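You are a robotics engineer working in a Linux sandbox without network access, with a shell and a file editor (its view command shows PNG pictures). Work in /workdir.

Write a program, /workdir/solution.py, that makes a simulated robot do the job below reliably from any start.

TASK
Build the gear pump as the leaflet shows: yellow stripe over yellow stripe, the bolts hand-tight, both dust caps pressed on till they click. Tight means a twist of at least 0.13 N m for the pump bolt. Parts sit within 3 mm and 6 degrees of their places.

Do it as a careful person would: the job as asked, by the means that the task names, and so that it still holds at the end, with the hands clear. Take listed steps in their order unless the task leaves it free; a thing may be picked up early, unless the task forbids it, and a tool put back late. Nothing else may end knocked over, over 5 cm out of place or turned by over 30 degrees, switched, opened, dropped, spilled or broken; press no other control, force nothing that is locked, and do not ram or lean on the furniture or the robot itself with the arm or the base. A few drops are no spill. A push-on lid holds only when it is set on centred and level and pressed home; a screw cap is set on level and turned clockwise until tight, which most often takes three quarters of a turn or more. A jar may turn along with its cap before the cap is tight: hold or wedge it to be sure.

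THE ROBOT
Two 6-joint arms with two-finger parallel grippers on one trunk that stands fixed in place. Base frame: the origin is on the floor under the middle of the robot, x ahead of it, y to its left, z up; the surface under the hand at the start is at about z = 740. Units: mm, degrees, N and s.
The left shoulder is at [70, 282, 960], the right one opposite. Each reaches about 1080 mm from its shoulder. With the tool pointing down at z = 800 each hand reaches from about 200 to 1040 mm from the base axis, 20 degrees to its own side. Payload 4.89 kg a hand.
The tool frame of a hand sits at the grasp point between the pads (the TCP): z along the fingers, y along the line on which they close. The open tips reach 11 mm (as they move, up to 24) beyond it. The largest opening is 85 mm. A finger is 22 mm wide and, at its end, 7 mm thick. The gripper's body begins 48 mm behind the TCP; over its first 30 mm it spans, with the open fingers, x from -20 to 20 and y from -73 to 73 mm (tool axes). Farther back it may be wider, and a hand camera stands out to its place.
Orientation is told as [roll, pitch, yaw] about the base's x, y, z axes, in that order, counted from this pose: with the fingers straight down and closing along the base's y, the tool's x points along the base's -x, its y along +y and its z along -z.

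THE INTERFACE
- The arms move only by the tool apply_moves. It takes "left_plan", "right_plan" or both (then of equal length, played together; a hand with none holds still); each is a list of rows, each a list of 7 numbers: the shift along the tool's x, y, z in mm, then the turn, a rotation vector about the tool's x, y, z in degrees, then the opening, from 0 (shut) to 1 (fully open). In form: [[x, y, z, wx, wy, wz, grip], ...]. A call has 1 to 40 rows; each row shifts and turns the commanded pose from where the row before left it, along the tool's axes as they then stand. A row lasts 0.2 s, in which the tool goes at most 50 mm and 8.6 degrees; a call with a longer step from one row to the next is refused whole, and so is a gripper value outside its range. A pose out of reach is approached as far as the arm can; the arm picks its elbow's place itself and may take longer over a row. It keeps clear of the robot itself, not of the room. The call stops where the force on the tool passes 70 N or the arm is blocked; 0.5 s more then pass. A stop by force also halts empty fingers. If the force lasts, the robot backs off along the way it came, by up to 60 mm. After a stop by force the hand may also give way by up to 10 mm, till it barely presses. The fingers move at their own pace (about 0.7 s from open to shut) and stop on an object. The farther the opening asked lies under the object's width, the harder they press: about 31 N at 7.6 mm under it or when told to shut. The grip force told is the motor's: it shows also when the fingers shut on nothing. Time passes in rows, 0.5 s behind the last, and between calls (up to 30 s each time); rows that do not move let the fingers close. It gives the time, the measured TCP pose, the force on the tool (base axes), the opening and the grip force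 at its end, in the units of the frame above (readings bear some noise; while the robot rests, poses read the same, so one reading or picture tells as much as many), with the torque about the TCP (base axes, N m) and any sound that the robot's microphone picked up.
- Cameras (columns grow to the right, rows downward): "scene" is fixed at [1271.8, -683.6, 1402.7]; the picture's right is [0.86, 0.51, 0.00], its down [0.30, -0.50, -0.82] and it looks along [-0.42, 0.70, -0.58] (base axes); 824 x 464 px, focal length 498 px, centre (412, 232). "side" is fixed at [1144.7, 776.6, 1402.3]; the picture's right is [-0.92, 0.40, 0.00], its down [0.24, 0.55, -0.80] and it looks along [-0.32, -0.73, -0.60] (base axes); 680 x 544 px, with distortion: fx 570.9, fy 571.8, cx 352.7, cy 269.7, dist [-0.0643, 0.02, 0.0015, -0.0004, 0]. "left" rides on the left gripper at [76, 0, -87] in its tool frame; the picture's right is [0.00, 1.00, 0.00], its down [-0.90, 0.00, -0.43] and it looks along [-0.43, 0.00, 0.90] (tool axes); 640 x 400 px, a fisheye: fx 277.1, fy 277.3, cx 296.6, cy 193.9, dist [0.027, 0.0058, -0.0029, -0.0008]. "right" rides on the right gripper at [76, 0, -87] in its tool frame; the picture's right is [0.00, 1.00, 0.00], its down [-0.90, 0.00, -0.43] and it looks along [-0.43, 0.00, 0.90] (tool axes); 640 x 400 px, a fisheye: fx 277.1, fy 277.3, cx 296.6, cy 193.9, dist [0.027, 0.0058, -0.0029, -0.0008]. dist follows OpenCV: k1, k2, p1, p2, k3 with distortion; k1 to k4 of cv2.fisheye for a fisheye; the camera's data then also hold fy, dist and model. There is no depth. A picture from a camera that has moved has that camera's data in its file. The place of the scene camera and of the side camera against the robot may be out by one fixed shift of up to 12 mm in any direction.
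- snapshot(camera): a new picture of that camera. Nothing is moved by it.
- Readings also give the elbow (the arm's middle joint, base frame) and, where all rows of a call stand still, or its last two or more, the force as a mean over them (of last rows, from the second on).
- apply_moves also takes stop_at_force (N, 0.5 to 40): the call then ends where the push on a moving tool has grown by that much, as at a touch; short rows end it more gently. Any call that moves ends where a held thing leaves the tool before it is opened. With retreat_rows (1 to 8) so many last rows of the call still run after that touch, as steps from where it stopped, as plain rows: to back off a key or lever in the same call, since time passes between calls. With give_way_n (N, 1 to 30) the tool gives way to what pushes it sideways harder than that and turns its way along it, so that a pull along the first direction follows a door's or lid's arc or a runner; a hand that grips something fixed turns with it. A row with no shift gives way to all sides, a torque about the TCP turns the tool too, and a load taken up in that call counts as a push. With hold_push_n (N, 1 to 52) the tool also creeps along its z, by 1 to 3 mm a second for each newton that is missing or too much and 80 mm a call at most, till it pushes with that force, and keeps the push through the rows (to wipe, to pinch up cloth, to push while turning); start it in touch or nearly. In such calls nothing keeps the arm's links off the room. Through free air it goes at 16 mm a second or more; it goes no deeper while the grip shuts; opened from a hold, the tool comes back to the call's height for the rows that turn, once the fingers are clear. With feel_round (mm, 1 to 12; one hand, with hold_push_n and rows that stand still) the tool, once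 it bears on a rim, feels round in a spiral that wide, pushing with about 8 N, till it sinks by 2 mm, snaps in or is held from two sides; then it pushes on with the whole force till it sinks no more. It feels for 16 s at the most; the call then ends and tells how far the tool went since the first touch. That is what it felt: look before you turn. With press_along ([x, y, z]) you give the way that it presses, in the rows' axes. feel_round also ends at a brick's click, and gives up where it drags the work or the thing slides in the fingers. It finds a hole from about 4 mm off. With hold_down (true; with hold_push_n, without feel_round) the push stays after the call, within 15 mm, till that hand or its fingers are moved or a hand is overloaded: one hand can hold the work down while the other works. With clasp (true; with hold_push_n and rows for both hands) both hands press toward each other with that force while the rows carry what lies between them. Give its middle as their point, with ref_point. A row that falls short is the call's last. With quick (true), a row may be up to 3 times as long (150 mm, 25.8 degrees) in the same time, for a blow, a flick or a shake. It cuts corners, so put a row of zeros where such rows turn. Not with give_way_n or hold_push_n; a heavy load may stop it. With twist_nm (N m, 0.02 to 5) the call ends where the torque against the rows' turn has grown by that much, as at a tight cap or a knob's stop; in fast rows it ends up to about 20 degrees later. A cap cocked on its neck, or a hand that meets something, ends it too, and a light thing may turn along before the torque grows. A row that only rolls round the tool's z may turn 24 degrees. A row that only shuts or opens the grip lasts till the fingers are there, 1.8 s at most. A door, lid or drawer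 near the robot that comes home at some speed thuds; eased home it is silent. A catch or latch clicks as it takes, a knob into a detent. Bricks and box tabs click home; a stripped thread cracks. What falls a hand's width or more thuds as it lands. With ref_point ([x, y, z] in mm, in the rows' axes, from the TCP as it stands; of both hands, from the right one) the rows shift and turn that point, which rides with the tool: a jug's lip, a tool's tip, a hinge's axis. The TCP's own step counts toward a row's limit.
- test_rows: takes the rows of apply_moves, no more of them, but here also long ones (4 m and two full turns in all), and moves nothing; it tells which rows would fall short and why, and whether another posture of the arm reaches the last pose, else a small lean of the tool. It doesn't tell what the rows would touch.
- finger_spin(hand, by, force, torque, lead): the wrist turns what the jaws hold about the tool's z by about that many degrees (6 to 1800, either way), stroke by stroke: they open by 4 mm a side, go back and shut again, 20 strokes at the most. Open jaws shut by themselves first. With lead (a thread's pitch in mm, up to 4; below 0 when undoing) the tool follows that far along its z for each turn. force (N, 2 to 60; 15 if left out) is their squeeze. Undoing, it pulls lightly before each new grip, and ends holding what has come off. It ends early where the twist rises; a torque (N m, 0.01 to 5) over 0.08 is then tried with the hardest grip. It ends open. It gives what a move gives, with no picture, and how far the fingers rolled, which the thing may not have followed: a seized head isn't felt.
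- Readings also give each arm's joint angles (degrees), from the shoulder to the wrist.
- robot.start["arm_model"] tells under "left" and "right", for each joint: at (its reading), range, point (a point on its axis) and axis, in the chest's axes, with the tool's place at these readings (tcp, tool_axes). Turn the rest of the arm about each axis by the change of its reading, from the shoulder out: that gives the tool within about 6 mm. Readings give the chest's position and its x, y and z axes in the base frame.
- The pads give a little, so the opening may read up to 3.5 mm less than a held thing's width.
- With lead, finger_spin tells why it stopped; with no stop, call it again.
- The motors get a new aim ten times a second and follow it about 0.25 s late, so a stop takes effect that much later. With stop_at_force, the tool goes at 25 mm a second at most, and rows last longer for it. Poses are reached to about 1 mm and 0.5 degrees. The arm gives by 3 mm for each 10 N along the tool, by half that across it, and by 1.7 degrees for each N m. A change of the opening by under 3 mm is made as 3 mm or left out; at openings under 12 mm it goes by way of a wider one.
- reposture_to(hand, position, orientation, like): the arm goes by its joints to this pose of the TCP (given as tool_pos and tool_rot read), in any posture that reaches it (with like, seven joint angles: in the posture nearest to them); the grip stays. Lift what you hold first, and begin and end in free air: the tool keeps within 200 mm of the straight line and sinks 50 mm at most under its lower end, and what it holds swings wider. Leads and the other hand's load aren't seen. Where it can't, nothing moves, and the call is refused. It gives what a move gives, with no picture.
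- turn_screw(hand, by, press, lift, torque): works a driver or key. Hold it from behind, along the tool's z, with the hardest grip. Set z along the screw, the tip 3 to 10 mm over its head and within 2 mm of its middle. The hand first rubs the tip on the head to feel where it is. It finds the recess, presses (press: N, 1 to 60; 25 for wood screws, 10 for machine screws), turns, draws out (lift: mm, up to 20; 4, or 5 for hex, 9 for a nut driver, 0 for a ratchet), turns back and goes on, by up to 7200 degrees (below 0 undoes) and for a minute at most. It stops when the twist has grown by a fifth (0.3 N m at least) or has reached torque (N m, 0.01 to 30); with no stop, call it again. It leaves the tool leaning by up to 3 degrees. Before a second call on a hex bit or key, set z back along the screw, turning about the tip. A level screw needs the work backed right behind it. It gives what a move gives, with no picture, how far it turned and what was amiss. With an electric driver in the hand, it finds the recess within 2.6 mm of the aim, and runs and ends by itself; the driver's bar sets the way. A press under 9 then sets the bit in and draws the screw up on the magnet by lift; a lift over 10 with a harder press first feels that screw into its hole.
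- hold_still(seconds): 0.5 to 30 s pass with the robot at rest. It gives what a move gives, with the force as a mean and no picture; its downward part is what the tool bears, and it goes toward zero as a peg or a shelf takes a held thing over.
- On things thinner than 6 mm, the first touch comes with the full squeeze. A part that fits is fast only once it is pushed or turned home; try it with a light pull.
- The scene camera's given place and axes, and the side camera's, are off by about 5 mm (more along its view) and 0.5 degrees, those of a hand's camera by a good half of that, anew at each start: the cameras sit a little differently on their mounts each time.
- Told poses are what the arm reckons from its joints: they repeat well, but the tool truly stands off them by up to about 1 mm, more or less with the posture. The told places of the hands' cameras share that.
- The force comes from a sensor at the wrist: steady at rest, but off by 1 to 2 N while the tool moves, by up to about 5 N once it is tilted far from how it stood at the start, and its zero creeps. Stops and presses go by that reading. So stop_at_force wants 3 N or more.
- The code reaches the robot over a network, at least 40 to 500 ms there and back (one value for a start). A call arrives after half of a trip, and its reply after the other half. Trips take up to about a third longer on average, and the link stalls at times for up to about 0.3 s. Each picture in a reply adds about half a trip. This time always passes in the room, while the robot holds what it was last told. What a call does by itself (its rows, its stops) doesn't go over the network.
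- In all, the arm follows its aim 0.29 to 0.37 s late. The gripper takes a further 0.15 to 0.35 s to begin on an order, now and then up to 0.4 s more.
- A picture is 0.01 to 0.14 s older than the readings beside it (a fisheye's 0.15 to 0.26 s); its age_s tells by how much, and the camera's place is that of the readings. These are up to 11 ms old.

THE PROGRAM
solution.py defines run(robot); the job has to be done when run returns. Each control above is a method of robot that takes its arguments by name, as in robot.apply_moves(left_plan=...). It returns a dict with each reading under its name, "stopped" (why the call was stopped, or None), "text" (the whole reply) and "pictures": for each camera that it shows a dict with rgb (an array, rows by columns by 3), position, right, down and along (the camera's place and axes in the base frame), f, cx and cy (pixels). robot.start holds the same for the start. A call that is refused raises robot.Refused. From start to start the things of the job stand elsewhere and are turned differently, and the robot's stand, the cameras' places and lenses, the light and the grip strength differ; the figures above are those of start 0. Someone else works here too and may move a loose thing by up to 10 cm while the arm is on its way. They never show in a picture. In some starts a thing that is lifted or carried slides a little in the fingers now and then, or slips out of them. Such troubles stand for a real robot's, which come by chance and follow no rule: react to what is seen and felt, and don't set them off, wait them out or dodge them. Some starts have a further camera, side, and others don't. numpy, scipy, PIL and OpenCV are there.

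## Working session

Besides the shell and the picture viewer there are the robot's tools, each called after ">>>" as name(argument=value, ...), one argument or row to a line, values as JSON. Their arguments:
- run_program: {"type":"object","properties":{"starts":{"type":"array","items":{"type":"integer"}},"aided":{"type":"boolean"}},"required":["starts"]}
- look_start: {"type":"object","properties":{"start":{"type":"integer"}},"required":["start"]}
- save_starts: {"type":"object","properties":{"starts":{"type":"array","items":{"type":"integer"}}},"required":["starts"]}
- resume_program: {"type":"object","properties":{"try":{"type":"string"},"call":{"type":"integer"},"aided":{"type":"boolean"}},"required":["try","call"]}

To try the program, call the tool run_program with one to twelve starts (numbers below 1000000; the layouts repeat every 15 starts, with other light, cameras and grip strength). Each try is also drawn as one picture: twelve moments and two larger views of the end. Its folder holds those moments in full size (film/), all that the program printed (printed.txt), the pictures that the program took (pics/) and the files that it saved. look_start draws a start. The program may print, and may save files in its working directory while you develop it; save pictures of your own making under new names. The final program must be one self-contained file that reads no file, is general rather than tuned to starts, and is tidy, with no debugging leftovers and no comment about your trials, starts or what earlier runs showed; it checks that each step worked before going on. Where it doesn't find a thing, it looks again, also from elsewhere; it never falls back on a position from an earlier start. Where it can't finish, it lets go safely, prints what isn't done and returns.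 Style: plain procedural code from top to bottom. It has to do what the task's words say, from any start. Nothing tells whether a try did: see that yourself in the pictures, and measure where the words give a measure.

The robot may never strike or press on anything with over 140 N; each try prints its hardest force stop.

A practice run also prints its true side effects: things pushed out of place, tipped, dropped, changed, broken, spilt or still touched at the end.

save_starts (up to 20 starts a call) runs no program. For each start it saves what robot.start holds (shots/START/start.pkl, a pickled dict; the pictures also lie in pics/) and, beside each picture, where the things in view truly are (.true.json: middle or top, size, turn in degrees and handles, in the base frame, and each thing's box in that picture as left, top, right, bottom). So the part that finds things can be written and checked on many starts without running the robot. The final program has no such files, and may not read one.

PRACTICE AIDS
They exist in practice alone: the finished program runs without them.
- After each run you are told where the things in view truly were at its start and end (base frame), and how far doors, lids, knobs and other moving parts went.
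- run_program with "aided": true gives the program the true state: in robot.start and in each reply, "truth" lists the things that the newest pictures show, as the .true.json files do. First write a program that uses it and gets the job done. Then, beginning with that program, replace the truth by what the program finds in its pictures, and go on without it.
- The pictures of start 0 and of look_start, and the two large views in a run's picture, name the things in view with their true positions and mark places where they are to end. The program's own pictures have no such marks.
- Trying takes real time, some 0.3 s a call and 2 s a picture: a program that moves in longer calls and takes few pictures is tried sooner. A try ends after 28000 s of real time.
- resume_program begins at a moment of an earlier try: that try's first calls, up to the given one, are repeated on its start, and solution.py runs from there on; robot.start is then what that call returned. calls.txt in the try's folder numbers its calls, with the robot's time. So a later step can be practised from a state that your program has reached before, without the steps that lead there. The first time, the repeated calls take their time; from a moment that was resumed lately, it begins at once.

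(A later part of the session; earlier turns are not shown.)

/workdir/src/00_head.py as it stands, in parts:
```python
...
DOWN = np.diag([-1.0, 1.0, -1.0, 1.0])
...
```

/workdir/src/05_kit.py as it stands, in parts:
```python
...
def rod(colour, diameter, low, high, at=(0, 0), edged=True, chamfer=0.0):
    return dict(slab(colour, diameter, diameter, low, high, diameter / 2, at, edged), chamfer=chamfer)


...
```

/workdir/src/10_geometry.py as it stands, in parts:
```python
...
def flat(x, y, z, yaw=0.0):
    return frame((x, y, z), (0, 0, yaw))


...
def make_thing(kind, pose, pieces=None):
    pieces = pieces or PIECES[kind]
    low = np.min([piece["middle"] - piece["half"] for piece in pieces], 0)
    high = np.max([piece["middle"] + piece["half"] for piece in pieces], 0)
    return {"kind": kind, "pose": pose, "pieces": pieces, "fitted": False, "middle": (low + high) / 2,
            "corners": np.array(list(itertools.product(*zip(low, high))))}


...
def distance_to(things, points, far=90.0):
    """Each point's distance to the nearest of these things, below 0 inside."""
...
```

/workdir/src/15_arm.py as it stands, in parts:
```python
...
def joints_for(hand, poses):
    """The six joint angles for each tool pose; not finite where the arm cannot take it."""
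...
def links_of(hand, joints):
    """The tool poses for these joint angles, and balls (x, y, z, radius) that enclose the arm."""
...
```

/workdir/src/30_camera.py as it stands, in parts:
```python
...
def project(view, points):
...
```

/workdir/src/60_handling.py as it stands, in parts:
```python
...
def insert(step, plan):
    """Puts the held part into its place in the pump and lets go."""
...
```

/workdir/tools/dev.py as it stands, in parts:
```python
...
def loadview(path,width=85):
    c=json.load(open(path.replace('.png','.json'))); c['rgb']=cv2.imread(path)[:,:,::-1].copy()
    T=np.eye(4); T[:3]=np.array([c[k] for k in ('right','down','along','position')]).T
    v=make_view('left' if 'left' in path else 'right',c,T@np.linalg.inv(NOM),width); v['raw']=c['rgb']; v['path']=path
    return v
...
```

>>> run_program(
  starts=[0,1,3,5,6,7,8,9,11,12,14,2],
  aided=true,
)

```text
start 0: the program ran to its end; ended at 70 s after 36 calls; force stops 0; side effects: none; picture: runs/024_start0/film.png
truly, at the start (base frame, mm): bronze bushing middle [739.0, -76.0, 750.0], turned -115.0 degrees; bronze bushing middle [863.0, -404.0, 750.0], turned 4.0 degrees; bronze bushing middle [977.0, -185.0, 750.0], turned 53.0 degrees; bronze bushing middle [686.0, -258.0, 750.0], turned 57.0 degrees; dowel pin middle [750.0, -181.0, 799.0], turned 90.0 degrees; dowel pin middle [750.0, -141.0, 799.0], turned 90.0 degrees; drive gear middle [740.0, 52.0, 790.0], turned 132.0 degrees; idler gear middle [750.0, -231.0, 813.0], turned 90.0 degrees; wear plate middle [841.0, -288.0, 753.0], turned 89.0 degrees; gear housing middle [950.0, 172.0, 751.0], turned 123.0 degrees; pump cover middle [940.0, 342.0, 761.0], turned 95.0 degrees; blue dust cap middle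 [628.0, 307.0, 749.0], turned -109.0 degrees; red dust cap middle [758.0, -11.0, 749.0], turned -148.0 degrees; pump bolt middle [680.0, 207.0, 747.0], turned -177.0 degrees; pump bolt middle [852.0, 314.0, 747.0], turned -1.0 degrees; pump bolt middle [971.0, 54.0, 747.0], turned -9.0 degrees
truly, at the end (base frame, mm): bronze bushing middle [739.0, -76.0, 750.0], turned -115.0 degrees; bronze bushing middle [863.0, -404.0, 750.0], turned 4.0 degrees; bronze bushing middle [977.0, -185.0, 750.0], turned 53.0 degrees; bronze bushing middle [686.0, -258.0, 750.0], turned 57.0 degrees; dowel pin middle [750.0, -181.0, 799.0], turned 90.0 degrees; dowel pin middle [750.0, -141.0, 799.0], turned 90.0 degrees; drive gear middle [740.0, 52.0, 790.0], turned 132.0 degrees; idler gear middle [750.0, -231.0, 813.0], turned 90.0 degrees; wear plate middle [841.0, -288.0, 753.0], turned 89.0 degrees; gear housing middle [950.0, 172.0, 751.0], turned 123.0 degrees; pump cover middle [940.0, 342.0, 761.0], turned 95.0 degrees; blue dust cap middle [628.0, 307.0, 749.0], turned -109.0 degrees; red dust cap middle [758.0, -11.0, 749.0], turned -148.0 degrees; pump bolt middle [680.0, 207.0, 747.0], turned -177.0 degrees; pump bolt middle [852.0, 314.0, 747.0], turned -1.0 degrees; pump bolt middle [971.0, 54.0, 747.0], turned -9.0 degrees
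Stopped: the arm was stopped on its way
Not done: bushing, bushing, dowel, dowel, wear plate, idler gear, drive gear, housing, bushing, bushing, cover, bolt, bolt, bolt, bolt, red cap, blue cap

start 1: the program ran to its end; ended at 61 s after 36 calls; force stops 0; side effects: none; picture: runs/024_start1/film.png
truly, at the start (base frame, mm): bronze bushing middle [714.0, -25.0, 750.0], turned -63.0 degrees; bronze bushing middle [675.0, -264.0, 750.0], turned -144.0 degrees; bronze bushing middle [971.0, -20.0, 750.0], turned 151.0 degrees; bronze bushing middle [669.0, -82.0, 750.0], turned -86.0 degrees; dowel pin middle [750.0, -181.0, 799.0], turned 90.0 degrees; dowel pin middle [750.0, -141.0, 799.0], turned 90.0 degrees; drive gear middle [911.0, -225.0, 790.0], turned -85.0 degrees; idler gear middle [750.0, -231.0, 813.0], turned 90.0 degrees; wear plate middle [838.0, -290.0, 753.0], turned 90.0 degrees; gear housing middle [1087.0, 161.0, 751.0], turned -118.0 degrees; pump cover middle [963.0, 398.0, 761.0], turned 0.0 degrees; blue dust cap middle [702.0, 229.0, 749.0], turned 68.0 degrees; red dust cap middle [678.0, 186.0, 749.0], turned -62.0 degrees; pump bolt middle [794.0, -45.0, 747.0], turned -177.0 degrees; pump bolt middle [995.0, 43.0, 747.0], turned 132.0 degrees; pump bolt middle [647.0, 271.0, 747.0], turned 156.0 degrees
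truly, at the end (base frame, mm): bronze bushing middle [714.0, -25.0, 750.0], turned -63.0 degrees; bronze bushing middle [675.0, -264.0, 750.0], turned -144.0 degrees; bronze bushing middle [971.0, -20.0, 750.0], turned 151.0 degrees; bronze bushing middle [669.0, -82.0, 750.0], turned -86.0 degrees; dowel pin middle [750.0, -181.0, 799.0], turned 90.0 degrees; dowel pin middle [750.0, -141.0, 799.0], turned 90.0 degrees; drive gear middle [911.0, -225.0, 790.0], turned -85.0 degrees; idler gear middle [750.0, -231.0, 813.0], turned 90.0 degrees; wear plate middle [838.0, -290.0, 753.0], turned 90.0 degrees; gear housing middle [1087.0, 161.0, 751.0], turned -118.0 degrees; pump cover middle [963.0, 398.0, 761.0], turned 0.0 degrees; blue dust cap middle [702.0, 229.0, 749.0], turned 68.0 degrees; red dust cap middle [678.0, 186.0, 749.0], turned -62.0 degrees; pump bolt middle [794.0, -45.0, 747.0], turned -177.0 degrees; pump bolt middle [995.0, 43.0, 747.0], turned 132.0 degrees; pump bolt middle [647.0, 271.0, 747.0], turned 156.0 degrees
Stopped: the arm was stopped on its way
Not done: bushing, bushing, dowel, dowel, wear plate, idler gear, drive gear, housing, bushing, bushing, cover, bolt, bolt, bolt, bolt, red cap, blue cap

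start 3: the program ran to its end; ended at 70 s after 36 calls; force stops 0; side effects: none; picture: runs/024_start3/film.png
truly, at the start (base frame, mm): bronze bushing middle [852.0, -271.0, 750.0], turned 69.0 degrees; bronze bushing middle [1103.0, -200.0, 750.0], turned 123.0 degrees; bronze bushing middle [804.0, -29.0, 750.0], turned -103.0 degrees; bronze bushing middle [676.0, -105.0, 750.0], turned 165.0 degrees; dowel pin middle [750.0, -81.0, 799.0], turned 90.0 degrees; dowel pin middle [750.0, -41.0, 799.0], turned 90.0 degrees; drive gear middle [896.0, -51.0, 790.0], turned 72.0 degrees; idler gear middle [750.0, -131.0, 813.0], turned 90.0 degrees; wear plate middle [838.0, -186.0, 753.0], turned 96.0 degrees; gear housing middle [1035.0, 166.0, 751.0], turned 63.0 degrees; pump cover middle [970.0, 506.0, 761.0], turned -46.0 degrees; blue dust cap middle [836.0, 273.0, 749.0], turned 51.0 degrees; red dust cap middle [720.0, 290.0, 749.0], turned 103.0 degrees; pump bolt middle [750.0, 123.0, 747.0], turned -165.0 degrees; pump bolt middle [769.0, 208.0, 747.0], turned 71.0 degrees; pump bolt middle [724.0, 30.0, 747.0], turned -93.0 degrees
truly, at the end (base frame, mm): bronze bushing middle [852.0, -271.0, 750.0], turned 69.0 degrees; bronze bushing middle [1103.0, -200.0, 750.0], turned 123.0 degrees; bronze bushing middle [804.0, -29.0, 750.0], turned -103.0 degrees; bronze bushing middle [676.0, -105.0, 750.0], turned 165.0 degrees; dowel pin middle [750.0, -81.0, 799.0], turned 90.0 degrees; dowel pin middle [750.0, -41.0, 799.0], turned 90.0 degrees; drive gear middle [896.0, -51.0, 790.0], turned 72.0 degrees; idler gear middle [750.0, -131.0, 813.0], turned 90.0 degrees; wear plate middle [838.0, -186.0, 753.0], turned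 96.0 degrees; gear housing middle [1035.0, 166.0, 751.0], turned 63.0 degrees; pump cover middle [970.0, 506.0, 761.0], turned -46.0 degrees; blue dust cap middle [836.0, 273.0, 749.0], turned 51.0 degrees; red dust cap middle [720.0, 290.0, 749.0], turned 103.0 degrees; pump bolt middle [750.0, 123.0, 747.0], turned -165.0 degrees; pump bolt middle [769.0, 208.0, 747.0], turned 71.0 degrees; pump bolt middle [724.0, 30.0, 747.0], turned -93.0 degrees
Stopped: the arm was stopped on its way
Not done: bushing, bushing, dowel, dowel, wear plate, idler gear, drive gear, housing, bushing, bushing, cover, bolt, bolt, bolt, bolt, red cap, blue cap

start 5: the program ran to its end; ended at 222 s after 124 calls; force stops 0; side effects: none; picture: runs/024_start5/film.png
truly, at the start (base frame, mm): bronze bushing middle [707.0, 183.0, 750.0], turned -150.0 degrees; bronze bushing middle [719.0, 229.0, 750.0], turned 76.0 degrees; bronze bushing middle [1045.0, 178.0, 750.0], turned 108.0 degrees; bronze bushing middle [888.0, 295.0, 750.0], turned 32.0 degrees; dowel pin middle [950.0, 281.0, 799.0], turned -90.0 degrees; dowel pin middle [950.0, 241.0, 799.0], turned -90.0 degrees; drive gear middle [762.0, 292.0, 790.0], turned -165.0 degrees; idler gear middle [950.0, 331.0, 813.0], turned -90.0 degrees; wear plate middle [862.0, 390.0, 753.0], turned -90.0 degrees; gear housing middle [827.0, -92.0, 751.0], turned 36.0 degrees; pump cover middle [1119.0, -302.0, 761.0], turned -157.0 degrees; blue dust cap middle [664.0, -92.0, 749.0], turned -21.0 degrees; red dust cap middle [848.0, -196.0, 749.0], turned -21.0 degrees; pump bolt middle [841.0, 196.0, 752.0], turned 142.0 degrees; pump bolt middle [924.0, 165.0, 747.0], turned 49.0 degrees; pump bolt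 middle [706.0, -5.0, 748.0], turned 59.0 degrees
truly, at the end (base frame, mm): bronze bushing middle [707.0, 183.0, 750.0], turned -150.0 degrees; bronze bushing middle [719.0, 229.0, 750.0], turned 76.0 degrees; bronze bushing middle [1045.0, 178.0, 750.0], turned 108.0 degrees; bronze bushing middle [888.0, 295.0, 750.0], turned 32.0 degrees; dowel pin middle [950.0, 281.0, 799.0], turned -90.0 degrees; dowel pin middle [950.0, 241.0, 799.0], turned -90.0 degrees; drive gear middle [762.0, 292.0, 790.0], turned -165.0 degrees; idler gear middle [950.0, 331.0, 813.0], turned -90.0 degrees; wear plate middle [862.0, 390.0, 753.0], turned -90.0 degrees; gear housing middle [827.0, -92.0, 751.0], turned 36.0 degrees; pump cover middle [1119.0, -302.0, 761.0], turned -157.0 degrees; blue dust cap middle [664.0, -92.0, 749.0], turned -21.0 degrees; red dust cap middle [848.0, -196.0, 749.0], turned -21.0 degrees; pump bolt middle [841.0, 196.0, 752.0], turned 142.0 degrees; pump bolt middle [924.0, 165.0, 747.0], turned 49.0 degrees; pump bolt middle [706.0, -5.0, 748.0], turned 59.0 degrees
Stopped: dev stop
Not done: bushing, bushing, dowel, dowel, wear plate, idler gear, drive gear, housing, bushing, bushing, cover, bolt, bolt, bolt, bolt, red cap, blue cap

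start 6: the program ran to its end; ended at 60 s after 37 calls; force stops 0; side effects: none; picture: runs/024_start6/film.png
truly, at the start (base frame, mm): bronze bushing middle [612.0, -270.0, 750.0], turned 121.0 degrees; bronze bushing middle [935.0, -238.0, 750.0], turned -169.0 degrees; bronze bushing middle [686.0, -256.0, 750.0], turned -173.0 degrees; bronze bushing middle [742.0, -68.0, 750.0], turned -171.0 degrees; dowel pin middle [750.0, -181.0, 799.0], turned 90.0 degrees; dowel pin middle [750.0, -141.0, 799.0], turned 90.0 degrees; drive gear middle [698.0, -149.0, 790.0], turned 71.0 degrees; idler gear middle [750.0, -231.0, 813.0], turned 90.0 degrees; wear plate middle [838.0, -290.0, 753.0], turned 90.0 degrees; gear housing middle [1053.0, -93.0, 751.0], turned -27.0 degrees; pump cover middle [865.0, 383.0, 761.0], turned 80.0 degrees; blue dust cap middle [732.0, -24.0, 749.0], turned 123.0 degrees; red dust cap middle [716.0, 240.0, 749.0], turned -109.0 degrees; pump bolt middle [940.0, 98.0, 747.0], turned -156.0 degrees; pump bolt middle [686.0, 50.0, 747.0], turned 169.0 degrees; pump bolt middle [1025.0, 253.0, 747.0], turned 53.0 degrees
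truly, at the end (base frame, mm): bronze bushing middle [612.0, -270.0, 750.0], turned 121.0 degrees; bronze bushing middle [935.0, -238.0, 750.0], turned -169.0 degrees; bronze bushing middle [686.0, -256.0, 750.0], turned -173.0 degrees; bronze bushing middle [742.0, -68.0, 750.0], turned -171.0 degrees; dowel pin middle [750.0, -181.0, 799.0], turned 90.0 degrees; dowel pin middle [750.0, -141.0, 799.0], turned 90.0 degrees; drive gear middle [698.0, -149.0, 790.0], turned 71.0 degrees; idler gear middle [750.0, -231.0, 813.0], turned 90.0 degrees; wear plate middle [838.0, -290.0, 753.0], turned 90.0 degrees; gear housing middle [1053.0, -93.0, 751.0], turned -27.0 degrees; pump cover middle [865.0, 383.0, 761.0], turned 80.0 degrees; blue dust cap middle [732.0, -24.0, 749.0], turned 123.0 degrees; red dust cap middle [716.0, 240.0, 749.0], turned -109.0 degrees; pump bolt middle [940.0, 98.0, 747.0], turned -156.0 degrees; pump bolt middle [686.0, 50.0, 747.0], turned 169.0 degrees; pump bolt middle [1025.0, 253.0, 747.0], turned 53.0 degrees
Stopped: the arm was stopped on its way
Not done: bushing, bushing, dowel, dowel, wear plate, idler gear, drive gear, housing, bushing, bushing, cover, bolt, bolt, bolt, bolt, red cap, blue cap

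start 7: the program ran to its end; ended at 220 s after 124 calls; force stops 0; side effects: none; picture: runs/024_start7/film.png
truly, at the start (base frame, mm): bronze bushing middle [658.0, -216.0, 750.0], turned -32.0 degrees; bronze bushing middle [752.0, -165.0, 750.0], turned -18.0 degrees; bronze bushing middle [691.0, -162.0, 750.0], turned 4.0 degrees; bronze bushing middle [863.0, -234.0, 750.0], turned 175.0 degrees; dowel pin middle [750.0, -281.0, 799.0], turned 90.0 degrees; dowel pin middle [750.0, -241.0, 799.0], turned 90.0 degrees; drive gear middle [917.0, -184.0, 790.0], turned 29.0 degrees; idler gear middle [750.0, -331.0, 813.0], turned 90.0 degrees; wear plate middle [838.0, -389.0, 753.0], turned 86.0 degrees; gear housing middle [981.0, 1.0, 751.0], turned 139.0 degrees; pump cover middle [903.0, 193.0, 761.0], turned -59.0 degrees; blue dust cap middle [925.0, 100.0, 749.0], turned -111.0 degrees; red dust cap middle [688.0, 150.0, 749.0], turned -18.0 degrees; pump bolt middle [938.0, -268.0, 747.0], turned -5.0 degrees; pump bolt middle [782.0, -60.0, 747.0], turned 124.0 degrees; pump bolt middle [689.0, -66.0, 747.0], turned 57.0 degrees
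truly, at the end (base frame, mm): bronze bushing middle [658.0, -216.0, 750.0], turned -32.0 degrees; bronze bushing middle [752.0, -165.0, 750.0], turned -18.0 degrees; bronze bushing middle [691.0, -162.0, 750.0], turned 4.0 degrees; bronze bushing middle [863.0, -234.0, 750.0], turned 175.0 degrees; dowel pin middle [750.0, -281.0, 799.0], turned 90.0 degrees; dowel pin middle [750.0, -241.0, 799.0], turned 90.0 degrees; drive gear middle [917.0, -184.0, 790.0], turned 29.0 degrees; idler gear middle [750.0, -331.0, 813.0], turned 90.0 degrees; wear plate middle [838.0, -389.0, 753.0], turned 86.0 degrees; gear housing middle [981.0, 1.0, 751.0], turned 139.0 degrees; pump cover middle [903.0, 193.0, 761.0], turned -59.0 degrees; blue dust cap middle [925.0, 100.0, 749.0], turned -111.0 degrees; red dust cap middle [688.0, 150.0, 749.0], turned -18.0 degrees; pump bolt middle [938.0, -268.0, 747.0], turned -5.0 degrees; pump bolt middle [782.0, -60.0, 747.0], turned 124.0 degrees; pump bolt middle [689.0, -66.0, 747.0], turned 57.0 degrees
Stopped: dev stop
Not done: bushing, bushing, dowel, dowel, wear plate, idler gear, drive gear, housing, bushing, bushing, cover, bolt, bolt, bolt, bolt, red cap, blue cap

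start 8: the program ran to its end; ended at 228 s after 124 calls; force stops 0; side effects: none; picture: runs/024_start8/film.png
truly, at the start (base frame, mm): bronze bushing middle [791.0, -154.0, 750.0], turned 46.0 degrees; bronze bushing middle [689.0, -204.0, 750.0], turned -35.0 degrees; bronze bushing middle [1005.0, -158.0, 750.0], turned -70.0 degrees; bronze bushing middle [604.0, -339.0, 750.0], turned -23.0 degrees; dowel pin middle [750.0, -281.0, 799.0], turned 90.0 degrees; dowel pin middle [750.0, -241.0, 799.0], turned 90.0 degrees; drive gear middle [894.0, -250.0, 790.0], turned -96.0 degrees; idler gear middle [750.0, -331.0, 813.0], turned 90.0 degrees; wear plate middle [838.0, -390.0, 753.0], turned 90.0 degrees; gear housing middle [1008.0, -71.0, 751.0], turned 153.0 degrees; pump cover middle [806.0, 302.0, 761.0], turned 132.0 degrees; blue dust cap middle [879.0, 49.0, 749.0], turned 152.0 degrees; red dust cap middle [719.0, 214.0, 749.0], turned -154.0 degrees; pump bolt middle [768.0, -102.0, 747.0], turned -95.0 degrees; pump bolt middle [877.0, 104.0, 747.0], turned 60.0 degrees; pump bolt middle [705.0, 30.0, 747.0], turned 152.0 degrees
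truly, at the end (base frame, mm): bronze bushing middle [791.0, -154.0, 750.0], turned 46.0 degrees; bronze bushing middle [689.0, -204.0, 750.0], turned -35.0 degrees; bronze bushing middle [1005.0, -158.0, 750.0], turned -70.0 degrees; bronze bushing middle [604.0, -339.0, 750.0], turned -23.0 degrees; dowel pin middle [750.0, -281.0, 799.0], turned 90.0 degrees; dowel pin middle [750.0, -241.0, 799.0], turned 90.0 degrees; drive gear middle [894.0, -250.0, 790.0], turned -96.0 degrees; idler gear middle [750.0, -331.0, 813.0], turned 90.0 degrees; wear plate middle [838.0, -390.0, 753.0], turned 90.0 degrees; gear housing middle [1008.0, -71.0, 751.0], turned 153.0 degrees; pump cover middle [806.0, 302.0, 761.0], turned 132.0 degrees; blue dust cap middle [879.0, 49.0, 749.0], turned 152.0 degrees; red dust cap middle [719.0, 214.0, 749.0], turned -154.0 degrees; pump bolt middle [768.0, -102.0, 747.0], turned -95.0 degrees; pump bolt middle [877.0, 104.0, 747.0], turned 60.0 degrees; pump bolt middle [705.0, 30.0, 747.0], turned 152.0 degrees
Stopped: dev stop
Not done: bushing, bushing, dowel, dowel, wear plate, idler gear, drive gear, housing, bushing, bushing, cover, bolt, bolt, bolt, bolt, red cap, blue cap

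start 9: the program ran to its end; ended at 59 s after 36 calls; force stops 0; side effects: none; picture: runs/024_start9/film.png
truly, at the start (base frame, mm): bronze bushing middle [844.0, -91.0, 750.0], turned -172.0 degrees; bronze bushing middle [983.0, -18.0, 750.0], turned 48.0 degrees; bronze bushing middle [599.0, -189.0, 750.0], turned -130.0 degrees; bronze bushing middle [908.0, -103.0, 750.0], turned 59.0 degrees; dowel pin middle [750.0, -131.0, 799.0], turned 90.0 degrees; dowel pin middle [750.0, -91.0, 799.0], turned 90.0 degrees; drive gear middle [851.0, -337.0, 790.0], turned 85.0 degrees; idler gear middle [750.0, -181.0, 813.0], turned 90.0 degrees; wear plate middle [836.0, -232.0, 753.0], turned 94.0 degrees; gear housing middle [986.0, 205.0, 751.0], turned 129.0 degrees; pump cover middle [868.0, 247.0, 761.0], turned -80.0 degrees; blue dust cap middle [699.0, 167.0, 749.0], turned 44.0 degrees; red dust cap middle [707.0, 255.0, 749.0], turned 23.0 degrees; pump bolt middle [878.0, 350.0, 747.0], turned 96.0 degrees; pump bolt middle [681.0, 354.0, 747.0], turned 122.0 degrees; pump bolt middle [994.0, 418.0, 747.0], turned 51.0 degrees
truly, at the end (base frame, mm): bronze bushing middle [844.0, -91.0, 750.0], turned -172.0 degrees; bronze bushing middle [983.0, -18.0, 750.0], turned 48.0 degrees; bronze bushing middle [599.0, -189.0, 750.0], turned -130.0 degrees; bronze bushing middle [908.0, -103.0, 750.0], turned 59.0 degrees; dowel pin middle [750.0, -131.0, 799.0], turned 90.0 degrees; dowel pin middle [750.0, -91.0, 799.0], turned 90.0 degrees; drive gear middle [851.0, -337.0, 790.0], turned 85.0 degrees; idler gear middle [750.0, -181.0, 813.0], turned 90.0 degrees; wear plate middle [836.0, -232.0, 753.0], turned 94.0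 degrees; gear housing middle [986.0, 205.0, 751.0], turned 129.0 degrees; pump cover middle [868.0, 247.0, 761.0], turned -80.0 degrees; blue dust cap middle [699.0, 167.0, 749.0], turned 44.0 degrees; red dust cap middle [707.0, 255.0, 749.0], turned 23.0 degrees; pump bolt middle [878.0, 350.0, 747.0], turned 96.0 degrees; pump bolt middle [681.0, 354.0, 747.0], turned 122.0 degrees; pump bolt middle [994.0, 418.0, 747.0], turned 51.0 degrees
Stopped: the arm was stopped on its way
Not done: bushing, bushing, dowel, dowel, wear plate, idler gear, drive gear, housing, bushing, bushing, cover, bolt, bolt, bolt, bolt, red cap, blue cap

start 11: the program ran to its end; ended at 61 s after 36 calls; force stops 0; side effects: none; picture: runs/024_start11/film.png
truly, at the start (base frame, mm): bronze bushing middle [905.0, -125.0, 750.0], turned 75.0 degrees; bronze bushing middle [770.0, -17.0, 750.0], turned -22.0 degrees; bronze bushing middle [1035.0, -103.0, 750.0], turned 11.0 degrees; bronze bushing middle [665.0, -67.0, 750.0], turned 13.0 degrees; dowel pin middle [750.0, -181.0, 799.0], turned 90.0 degrees; dowel pin middle [750.0, -141.0, 799.0], turned 90.0 degrees; drive gear middle [845.0, -155.0, 790.0], turned 92.0 degrees; idler gear middle [750.0, -231.0, 813.0], turned 90.0 degrees; wear plate middle [835.0, -294.0, 753.0], turned 90.0 degrees; gear housing middle [969.0, 223.0, 751.0], turned 80.0 degrees; pump cover middle [1032.0, 42.0, 761.0], turned 93.0 degrees; blue dust cap middle [833.0, 158.0, 749.0], turned -52.0 degrees; red dust cap middle [896.0, 271.0, 749.0], turned -100.0 degrees; pump bolt middle [996.0, 442.0, 747.0], turned 115.0 degrees; pump bolt middle [727.0, 190.0, 747.0], turned 136.0 degrees; pump bolt middle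 [686.0, 219.0, 747.0], turned 175.0 degrees
truly, at the end (base frame, mm): bronze bushing middle [905.0, -125.0, 750.0], turned 75.0 degrees; bronze bushing middle [770.0, -17.0, 750.0], turned -22.0 degrees; bronze bushing middle [1035.0, -103.0, 750.0], turned 11.0 degrees; bronze bushing middle [665.0, -67.0, 750.0], turned 13.0 degrees; dowel pin middle [750.0, -181.0, 799.0], turned 90.0 degrees; dowel pin middle [750.0, -141.0, 799.0], turned 90.0 degrees; drive gear middle [845.0, -155.0, 790.0], turned 92.0 degrees; idler gear middle [750.0, -231.0, 813.0], turned 90.0 degrees; wear plate middle [835.0, -294.0, 753.0], turned 90.0 degrees; gear housing middle [969.0, 223.0, 751.0], turned 80.0 degrees; pump cover middle [1032.0, 42.0, 761.0], turned 93.0 degrees; blue dust cap middle [833.0, 158.0, 749.0], turned -52.0 degrees; red dust cap middle [896.0, 271.0, 749.0], turned -100.0 degrees; pump bolt middle [996.0, 442.0, 747.0], turned 115.0 degrees; pump bolt middle [727.0, 190.0, 747.0], turned 136.0 degrees; pump bolt middle [686.0, 219.0, 747.0], turned 175.0 degrees
Stopped: the arm was stopped on its way
Not done: bushing, bushing, dowel, dowel, wear plate, idler gear, drive gear, housing, bushing, bushing, cover, bolt, bolt, bolt, bolt, red cap, blue cap

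start 12: the program ran to its end; ended at 62 s after 36 calls; force stops 0; side effects: none; picture: runs/024_start12/film.png
truly, at the start (base frame, mm): bronze bushing middle [728.0, -366.0, 750.0], turned -90.0 degrees; bronze bushing middle [983.0, -103.0, 750.0], turned -145.0 degrees; bronze bushing middle [991.0, 40.0, 750.0], turned -176.0 degrees; bronze bushing middle [857.0, -157.0, 750.0], turned 113.0 degrees; dowel pin middle [750.0, -181.0, 799.0], turned 90.0 degrees; dowel pin middle [750.0, -141.0, 799.0], turned 90.0 degrees; drive gear middle [748.0, -65.0, 790.0], turned 69.0 degrees; idler gear middle [750.0, -231.0, 813.0], turned 90.0 degrees; wear plate middle [839.0, -285.0, 753.0], turned 84.0 degrees; gear housing middle [908.0, 124.0, 751.0], turned -179.0 degrees; pump cover middle [1002.0, 324.0, 761.0], turned 88.0 degrees; blue dust cap middle [769.0, 48.0, 749.0], turned -141.0 degrees; red dust cap middle [886.0, 198.0, 749.0], turned 91.0 degrees; pump bolt middle [737.0, 317.0, 747.0], turned -147.0 degrees; pump bolt middle [721.0, 19.0, 747.0], turned 156.0 degrees; pump bolt middle [701.0, 182.0, 747.0], turned 154.0 degrees
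truly, at the end (base frame, mm): bronze bushing middle [728.0, -366.0, 750.0], turned -90.0 degrees; bronze bushing middle [983.0, -103.0, 750.0], turned -145.0 degrees; bronze bushing middle [991.0, 40.0, 750.0], turned -176.0 degrees; bronze bushing middle [857.0, -157.0, 750.0], turned 113.0 degrees; dowel pin middle [750.0, -181.0, 799.0], turned 90.0 degrees; dowel pin middle [750.0, -141.0, 799.0], turned 90.0 degrees; drive gear middle [748.0, -65.0, 790.0], turned 69.0 degrees; idler gear middle [750.0, -231.0, 813.0], turned 90.0 degrees; wear plate middle [839.0, -285.0, 753.0], turned 84.0 degrees; gear housing middle [908.0, 124.0, 751.0], turned -179.0 degrees; pump cover middle [1002.0, 324.0, 761.0], turned 88.0 degrees; blue dust cap middle [769.0, 48.0, 749.0], turned -141.0 degrees; red dust cap middle [886.0, 198.0, 749.0], turned 91.0 degrees; pump bolt middle [737.0, 317.0, 747.0], turned -147.0 degrees; pump bolt middle [721.0, 19.0, 747.0], turned 156.0 degrees; pump bolt middle [701.0, 182.0, 747.0], turned 154.0 degrees
Stopped: the arm was stopped on its way
Not done: bushing, bushing, dowel, dowel, wear plate, idler gear, drive gear, housing, bushing, bushing, cover, bolt, bolt, bolt, bolt, red cap, blue cap

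start 14: the program ran to its end; ended at 64 s after 36 calls; force stops 0; side effects: none; picture: runs/024_start14/film.png
truly, at the start (base frame, mm): bronze bushing middle [722.0, 186.0, 750.0], turned 81.0 degrees; bronze bushing middle [940.0, -194.0, 750.0], turned 92.0 degrees; bronze bushing middle [1045.0, -240.0, 750.0], turned 49.0 degrees; bronze bushing middle [871.0, -196.0, 750.0], turned 132.0 degrees; dowel pin middle [750.0, -181.0, 799.0], turned 90.0 degrees; dowel pin middle [750.0, -141.0, 799.0], turned 90.0 degrees; drive gear middle [746.0, -33.0, 790.0], turned 177.0 degrees; idler gear middle [750.0, -231.0, 813.0], turned 90.0 degrees; wear plate middle [838.0, -290.0, 753.0], turned 90.0 degrees; gear housing middle [941.0, 151.0, 751.0], turned -51.0 degrees; pump cover middle [995.0, 290.0, 761.0], turned -68.0 degrees; blue dust cap middle [823.0, 239.0, 749.0], turned 74.0 degrees; red dust cap middle [699.0, 129.0, 749.0], turned -31.0 degrees; pump bolt middle [691.0, 355.0, 747.0], turned -48.0 degrees; pump bolt middle [684.0, 54.0, 747.0], turned -135.0 degrees; pump bolt middle [1007.0, 28.0, 747.0], turned 82.0 degrees
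truly, at the end (base frame, mm): bronze bushing middle [722.0, 186.0, 750.0], turned 81.0 degrees; bronze bushing middle [940.0, -194.0, 750.0], turned 92.0 degrees; bronze bushing middle [1045.0, -240.0, 750.0], turned 49.0 degrees; bronze bushing middle [871.0, -196.0, 750.0], turned 132.0 degrees; dowel pin middle [750.0, -181.0, 799.0], turned 90.0 degrees; dowel pin middle [750.0, -141.0, 799.0], turned 90.0 degrees; drive gear middle [746.0, -33.0, 790.0], turned 177.0 degrees; idler gear middle [750.0, -231.0, 813.0], turned 90.0 degrees; wear plate middle [838.0, -290.0, 753.0], turned 90.0 degrees; gear housing middle [941.0, 151.0, 751.0], turned -51.0 degrees; pump cover middle [995.0, 290.0, 761.0], turned -68.0 degrees; blue dust cap middle [823.0, 239.0, 749.0], turned 74.0 degrees; red dust cap middle [699.0, 129.0, 749.0], turned -31.0 degrees; pump bolt middle [691.0, 355.0, 747.0], turned -48.0 degrees; pump bolt middle [684.0, 54.0, 747.0], turned -135.0 degrees; pump bolt middle [1007.0, 28.0, 747.0], turned 82.0 degrees
Stopped: the arm was stopped on its way
Not done: bushing, bushing, dowel, dowel, wear plate, idler gear, drive gear, housing, bushing, bushing, cover, bolt, bolt, bolt, bolt, red cap, blue cap

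start 2: the program ran to its end; ended at 211 s after 125 calls; force stops 0; side effects: none; picture: runs/024_start2/film.png
truly, at the start (base frame, mm): bronze bushing middle [662.0, -75.0, 750.0], turned 160.0 degrees; bronze bushing middle [952.0, -58.0, 750.0], turned -50.0 degrees; bronze bushing middle [653.0, 231.0, 750.0], turned -148.0 degrees; bronze bushing middle [848.0, 49.0, 750.0], turned -133.0 degrees; dowel pin middle [950.0, 81.0, 799.0], turned -90.0 degrees; dowel pin middle [950.0, 41.0, 799.0], turned -90.0 degrees; drive gear middle [710.0, 338.0, 790.0], turned 172.0 degrees; idler gear middle [950.0, 131.0, 813.0], turned -90.0 degrees; wear plate middle [863.0, 196.0, 753.0], turned -89.0 degrees; gear housing middle [684.0, -244.0, 751.0], turned 122.0 degrees; pump cover middle [1009.0, -453.0, 761.0], turned 117.0 degrees; blue dust cap middle [859.0, -333.0, 749.0], turned -137.0 degrees; red dust cap middle [797.0, -326.0, 749.0], turned 92.0 degrees; pump bolt middle [871.0, -1.0, 747.0], turned 91.0 degrees; pump bolt middle [821.0, -260.0, 747.0], turned -94.0 degrees; pump bolt middle [791.0, -418.0, 747.0], turned 174.0 degrees
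truly, at the end (base frame, mm): bronze bushing middle [662.0, -75.0, 750.0], turned 160.0 degrees; bronze bushing middle [952.0, -58.0, 750.0], turned -50.0 degrees; bronze bushing middle [653.0, 231.0, 750.0], turned -148.0 degrees; bronze bushing middle [848.0, 49.0, 750.0], turned -133.0 degrees; dowel pin middle [950.0, 81.0, 799.0], turned -90.0 degrees; dowel pin middle [950.0, 41.0, 799.0], turned -90.0 degrees; drive gear middle [710.0, 338.0, 790.0], turned 172.0 degrees; idler gear middle [950.0, 131.0, 813.0], turned -90.0 degrees; wear plate middle [863.0, 196.0, 753.0], turned -89.0 degrees; gear housing middle [684.0, -244.0, 751.0], turned 122.0 degrees; pump cover middle [1009.0, -453.0, 761.0], turned 117.0 degrees; blue dust cap middle [859.0, -333.0, 749.0], turned -137.0 degrees; red dust cap middle [797.0, -326.0, 749.0], turned 92.0 degrees; pump bolt middle [871.0, -1.0, 747.0], turned 91.0 degrees; pump bolt middle [821.0, -260.0, 747.0], turned -94.0 degrees; pump bolt middle [791.0, -418.0, 747.0], turned 174.0 degrees
Stopped: dev stop
Not done: bushing, bushing, dowel, dowel, wear plate, idler gear, drive gear, housing, bushing, bushing, cover, bolt, bolt, bolt, bolt, red cap, blue cap
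```

```bash
cd /workdir; for s in 0 1 3 9 14; do echo == $s; grep -E '!!|TROUBLE' runs/024_start$s/log.txt | cut -c1-260; done; for s in 5 7; do grep '!!' runs/024_start$s/log.txt | cut -c1-200; done; sed -n '34,37p' runs/024_start1/calls.txt | cut -c1-400
```

```text
== 0
  35     61    !! apply_moves stopped: stopped in row 18 (right hand): the arm was blocked (forearm on something outside); the commanded pose is now the measured one heard: None 
  35     61    !! {'the right forearm leant on something, up to 73 N': ''}
  35     66   TROUBLE the arm was stopped on its way @ build>learn_the_bench>learn_the_bench>survey>travel
== 1
  35     52    !! apply_moves stopped: stopped in row 21 (right hand): the arm was blocked (forearm on something outside); the commanded pose is now the measured one heard: None 
  35     52    !! {'the right forearm leant on something, up to 73 N': ''}
  35     58   TROUBLE the arm was stopped on its way @ build>learn_the_bench>learn_the_bench>survey>travel
== 3
  35     63    !! apply_moves stopped: stopped in row 16 (right hand): the arm was blocked (forearm on something outside); the commanded pose is now the measured one heard: None 
  35     63    !! {'the right forearm leant on something, up to 35 N': ''}
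  35     67   TROUBLE the arm was stopped on its way @ build>learn_the_bench>learn_the_bench>survey>travel
== 9
  35     52    !! apply_moves stopped: stopped in row 16 (right hand): the arm was blocked (forearm on something outside); the commanded pose is now the measured one heard: None 
  35     52    !! {'the right forearm leant on something, up to 46 N': ''}
  35     56   TROUBLE the arm was stopped on its way @ build>learn_the_bench>learn_the_bench>survey>travel
== 14
  35     56    !! apply_moves stopped: stopped in row 20 (right hand): the arm was blocked (forearm on something outside); the commanded pose is now the measured one heard: None 
  35     56    !! {'the right forearm leant on something, up to 75 N': ''}
  35     61   TROUBLE the arm was stopped on its way @ build>learn_the_bench>learn_the_bench>survey>travel
34 52.5 s apply_moves
35 58.3 s apply_moves
36 61.0 s apply_moves
```

View /workdir/runs/024_start1/film.png

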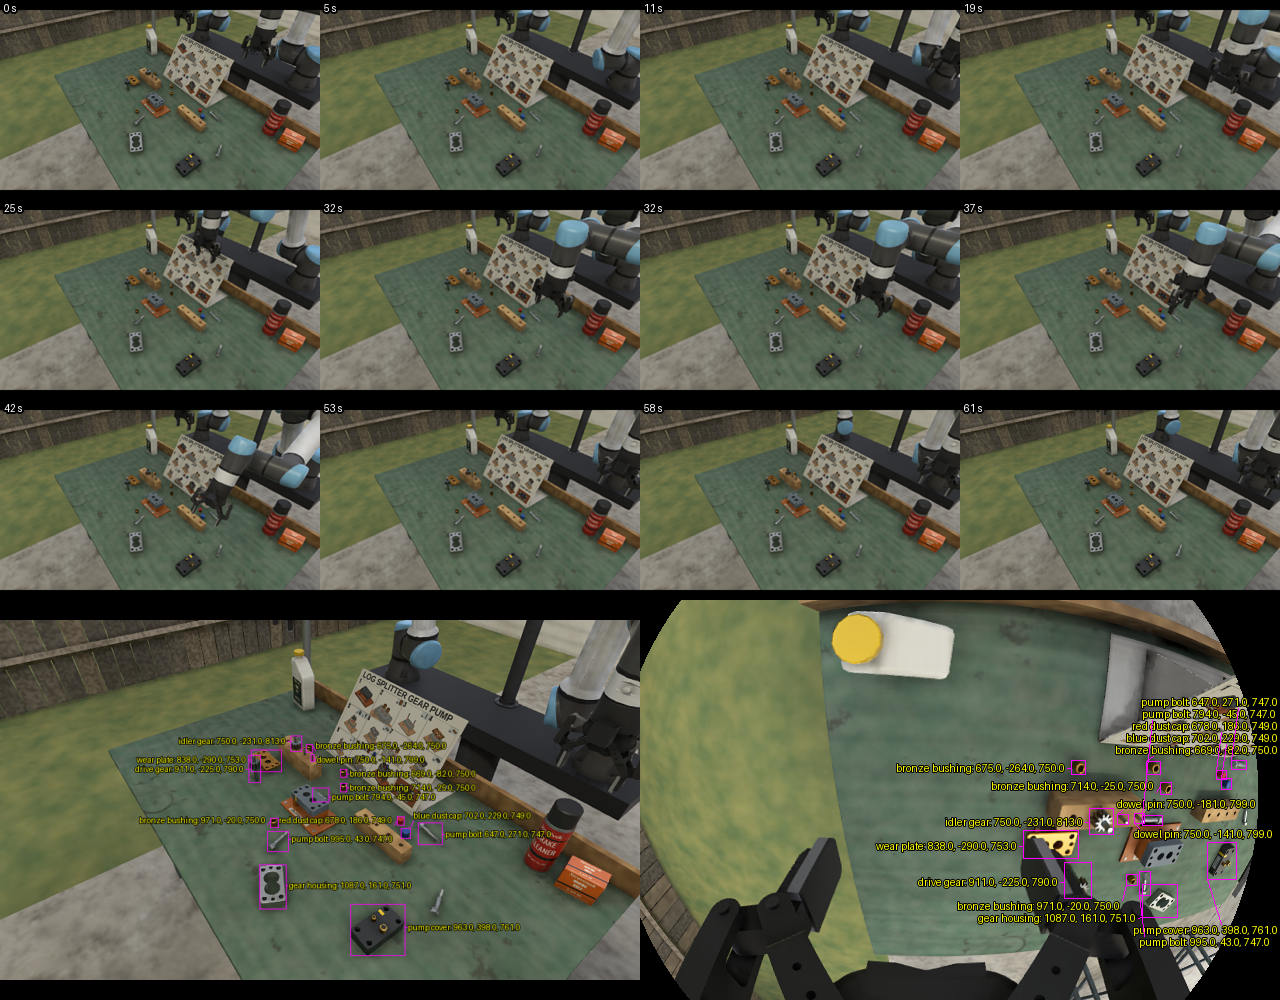

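View /workdir/start0/pics/000_side.png

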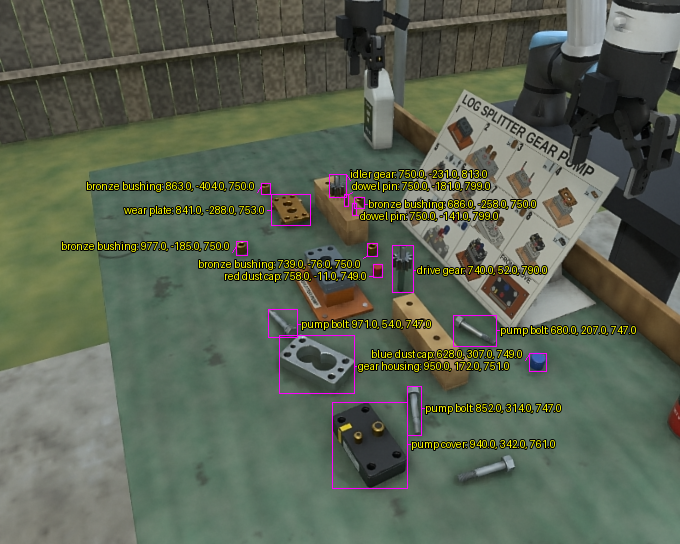

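```bash
cd /workdir; ls runs/024_start7/pics | head -60 | tr '\n' ' '; cat tools/sheet.py; python - <<'E'
import sys,glob; sys.path.insert(0,'tools')
import cv2, numpy as np
fs=sorted(glob.glob('runs/024_start7/pics/*_right.png'))[1:5]+['shots/7/pics/000_scene.png','shots/5/pics/000_scene.png']
ims=[cv2.resize(cv2.imread(f),(640,400)) for f in fs]
cv2.imwrite('view/a.png',np.vstack([np.hstack(ims[i:i+2]) for i in (0,2,4)])); print(fs)
E
```

```text
000_left.json 000_left.png 000_right.json 000_right.png 000_scene.json 000_scene.png 000_side.json 000_side.png 004_left.json 004_left.png 007_left.json 007_left.png 011_left.json 011_left.png 014_left.json 014_left.png 018_left.json 018_left.png 022_left.json 022_left.png 026_left.json 026_left.png 029_left.json 029_left.png 033_left.json 033_left.png 037_left.json 037_left.png 040_left.json 040_left.png 045_right.json 045_right.png 049_right.json 049_right.png 053_right.json 053_right.png 056_right.json 056_right.png 060_right.json 060_right.png 064_right.json 064_right.png 067_right.json 067_right.png 071_right.json 071_right.png 075_right.json 075_right.png 079_right.json 079_right.png 082_right.json 082_right.png 086_right.json 086_right.png 090_right.json 090_right.png 093_right.json 093_right.png 097_right.json 097_right.png import cv2,sys,numpy as np
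def sheet(files,out='view/a.png',cols=2,scale=1.0,crop=None):
    ims=[]
    for f in files:
        im=cv2.imread(f) if isinstance(f,str) else f
        if crop: im=im[crop[1]:crop[3],crop[0]:crop[2]]
        im=cv2.resize(im,None,fx=scale,fy=scale,interpolation=cv2.INTER_CUBIC if scale>1 else cv2.INTER_AREA)
        if isinstance(f,str): cv2.putText(im,f.split('/')[-1][:-4],(3,14),0,.5,(0,255,255),1)
        ims.append(im)
    H=max(i.shape[0] for i in ims);W=max(i.shape[1] for i in ims)
    rows=-(-len(ims)//cols); o=np.zeros((rows*H,min(cols,len(ims))*W,3),np.uint8)
    for k,i in enumerate(ims): o[k//cols*H:k//cols*H+i.shape[0],k%cols*W:k%cols*W+i.shape[1]]=i
    cv2.imwrite(out,o)
if __name__=='__main__':
    import argparse
    p=argparse.ArgumentParser(); p.add_argument('f',nargs='+'); p.add_argument('-c',type=int,default=2); p.add_argument('-s',type=float,default=1); p.add_argument('-r',type=int,nargs=4); p.add_argument('-o',default='view/a.png')
    a=p.parse_args(); sheet(a.f,a.o,a.c,a.s,a.r)
['runs/024_start7/pics/045_right.png', 'runs/024_start7/pics/049_right.png', 'runs/024_start7/pics/053_right.png', 'runs/024_start7/pics/056_right.png', 'shots/7/pics/000_scene.png', 'shots/5/pics/000_scene.png']
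```

View /workdir/view/a.png

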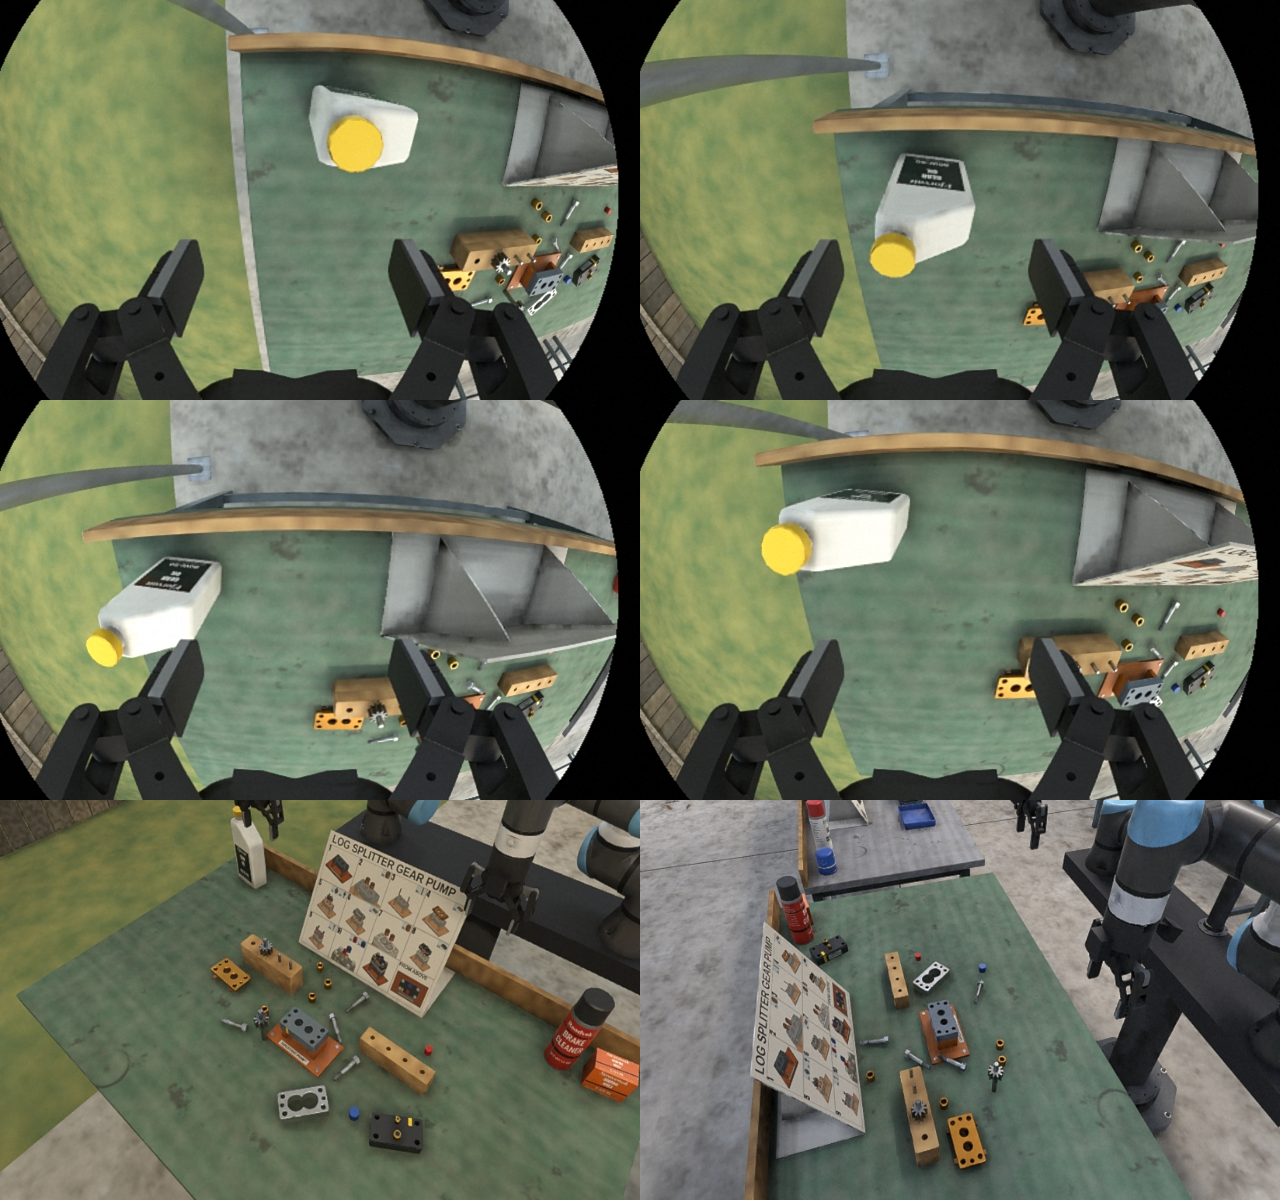

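```bash
cd /workdir; cat > tools/t18.py <<'E'
from dev import *
from scipy.optimize import least_squares
a,b=loadview('runs/024_start7/pics/049_right.png'),loadview('runs/024_start7/pics/053_right.png')
r=least_squares(lambda p: np.r_[project(a,p[None])[0]-(238,65),project(b,p[None])[0]-(199,68)],np.array([300.,-800,0]))
print('foot',r.x,r.fun)
for z in (0,400,800,1000,1100): print(z,[project(v,np.array([[*r.x[:2],z]]))[0].round() for v in (a,b)])
for y0 in (0,50,100):
  post=make_thing('post',flat(r.x[0],r.x[1]+100+y0,0),[rod(None,45,0,2500)])
  for P in [(600,-520,1090),(640,-430,1060),(520,-560,1060),(420,-480,1060),(520,-500,1060),(830,-420,1040),(700,-520,900),(800,-600,900)]:
    j=joints_for('right',(flat(*P)@DOWN)[None]); B=links_of('right',j)[1][0]
    print(y0,P,j[0,0].round(),(distance_to([post],B[:,:3],500.)-B[:,3]).min().round(),end=' | ')
  print()
E
python tools/t18.py
```

```text
foot [ 319.06 -862.83   50.91] [-0.01 -0.12  0.01  0.12]
0 [array([241.,  65.]), array([203.,  68.])]
400 [array([212.,  64.]), array([159.,  70.])]
800 [array([129.,  65.]), array([51., 84.])]
1000 [array([ 2., 81.]), array([-61., 114.])]
1100 [array([-110.,  116.]), array([-129.,  147.])]
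0 (600, -520, 1090) -25.0 125.0 | 0 (640, -430, 1060) -14.0 198.0 | 0 (520, -560, 1060) -33.0 71.0 | 0 (420, -480, 1060) -31.0 139.0 | 0 (520, -500, 1060) -27.0 114.0 | 0 (830, -420, 1040) -10.0 215.0 | 0 (700, -520, 900) -21.0 171.0 | 0 (800, -600, 900) -24.0 133.0 | 
50 (600, -520, 1090) -25.0 80.0 | 50 (640, -430, 1060) -14.0 155.0 | 50 (520, -560, 1060) -33.0 25.0 | 50 (420, -480, 1060) -31.0 90.0 | 50 (520, -500, 1060) -27.0 68.0 | 50 (830, -420, 1040) -10.0 166.0 | 50 (700, -520, 900) -21.0 124.0 | 50 (800, -600, 900) -24.0 86.0 | 
100 (600, -520, 1090) -25.0 39.0 | 100 (640, -430, 1060) -14.0 114.0 | 100 (520, -560, 1060) -33.0 -17.0 | 100 (420, -480, 1060) -31.0 42.0 | 100 (520, -500, 1060) -27.0 23.0 | 100 (830, -420, 1040) -10.0 117.0 | 100 (700, -520, 900) -21.0 75.0 | 100 (800, -600, 900) -24.0 41.0 | 
```

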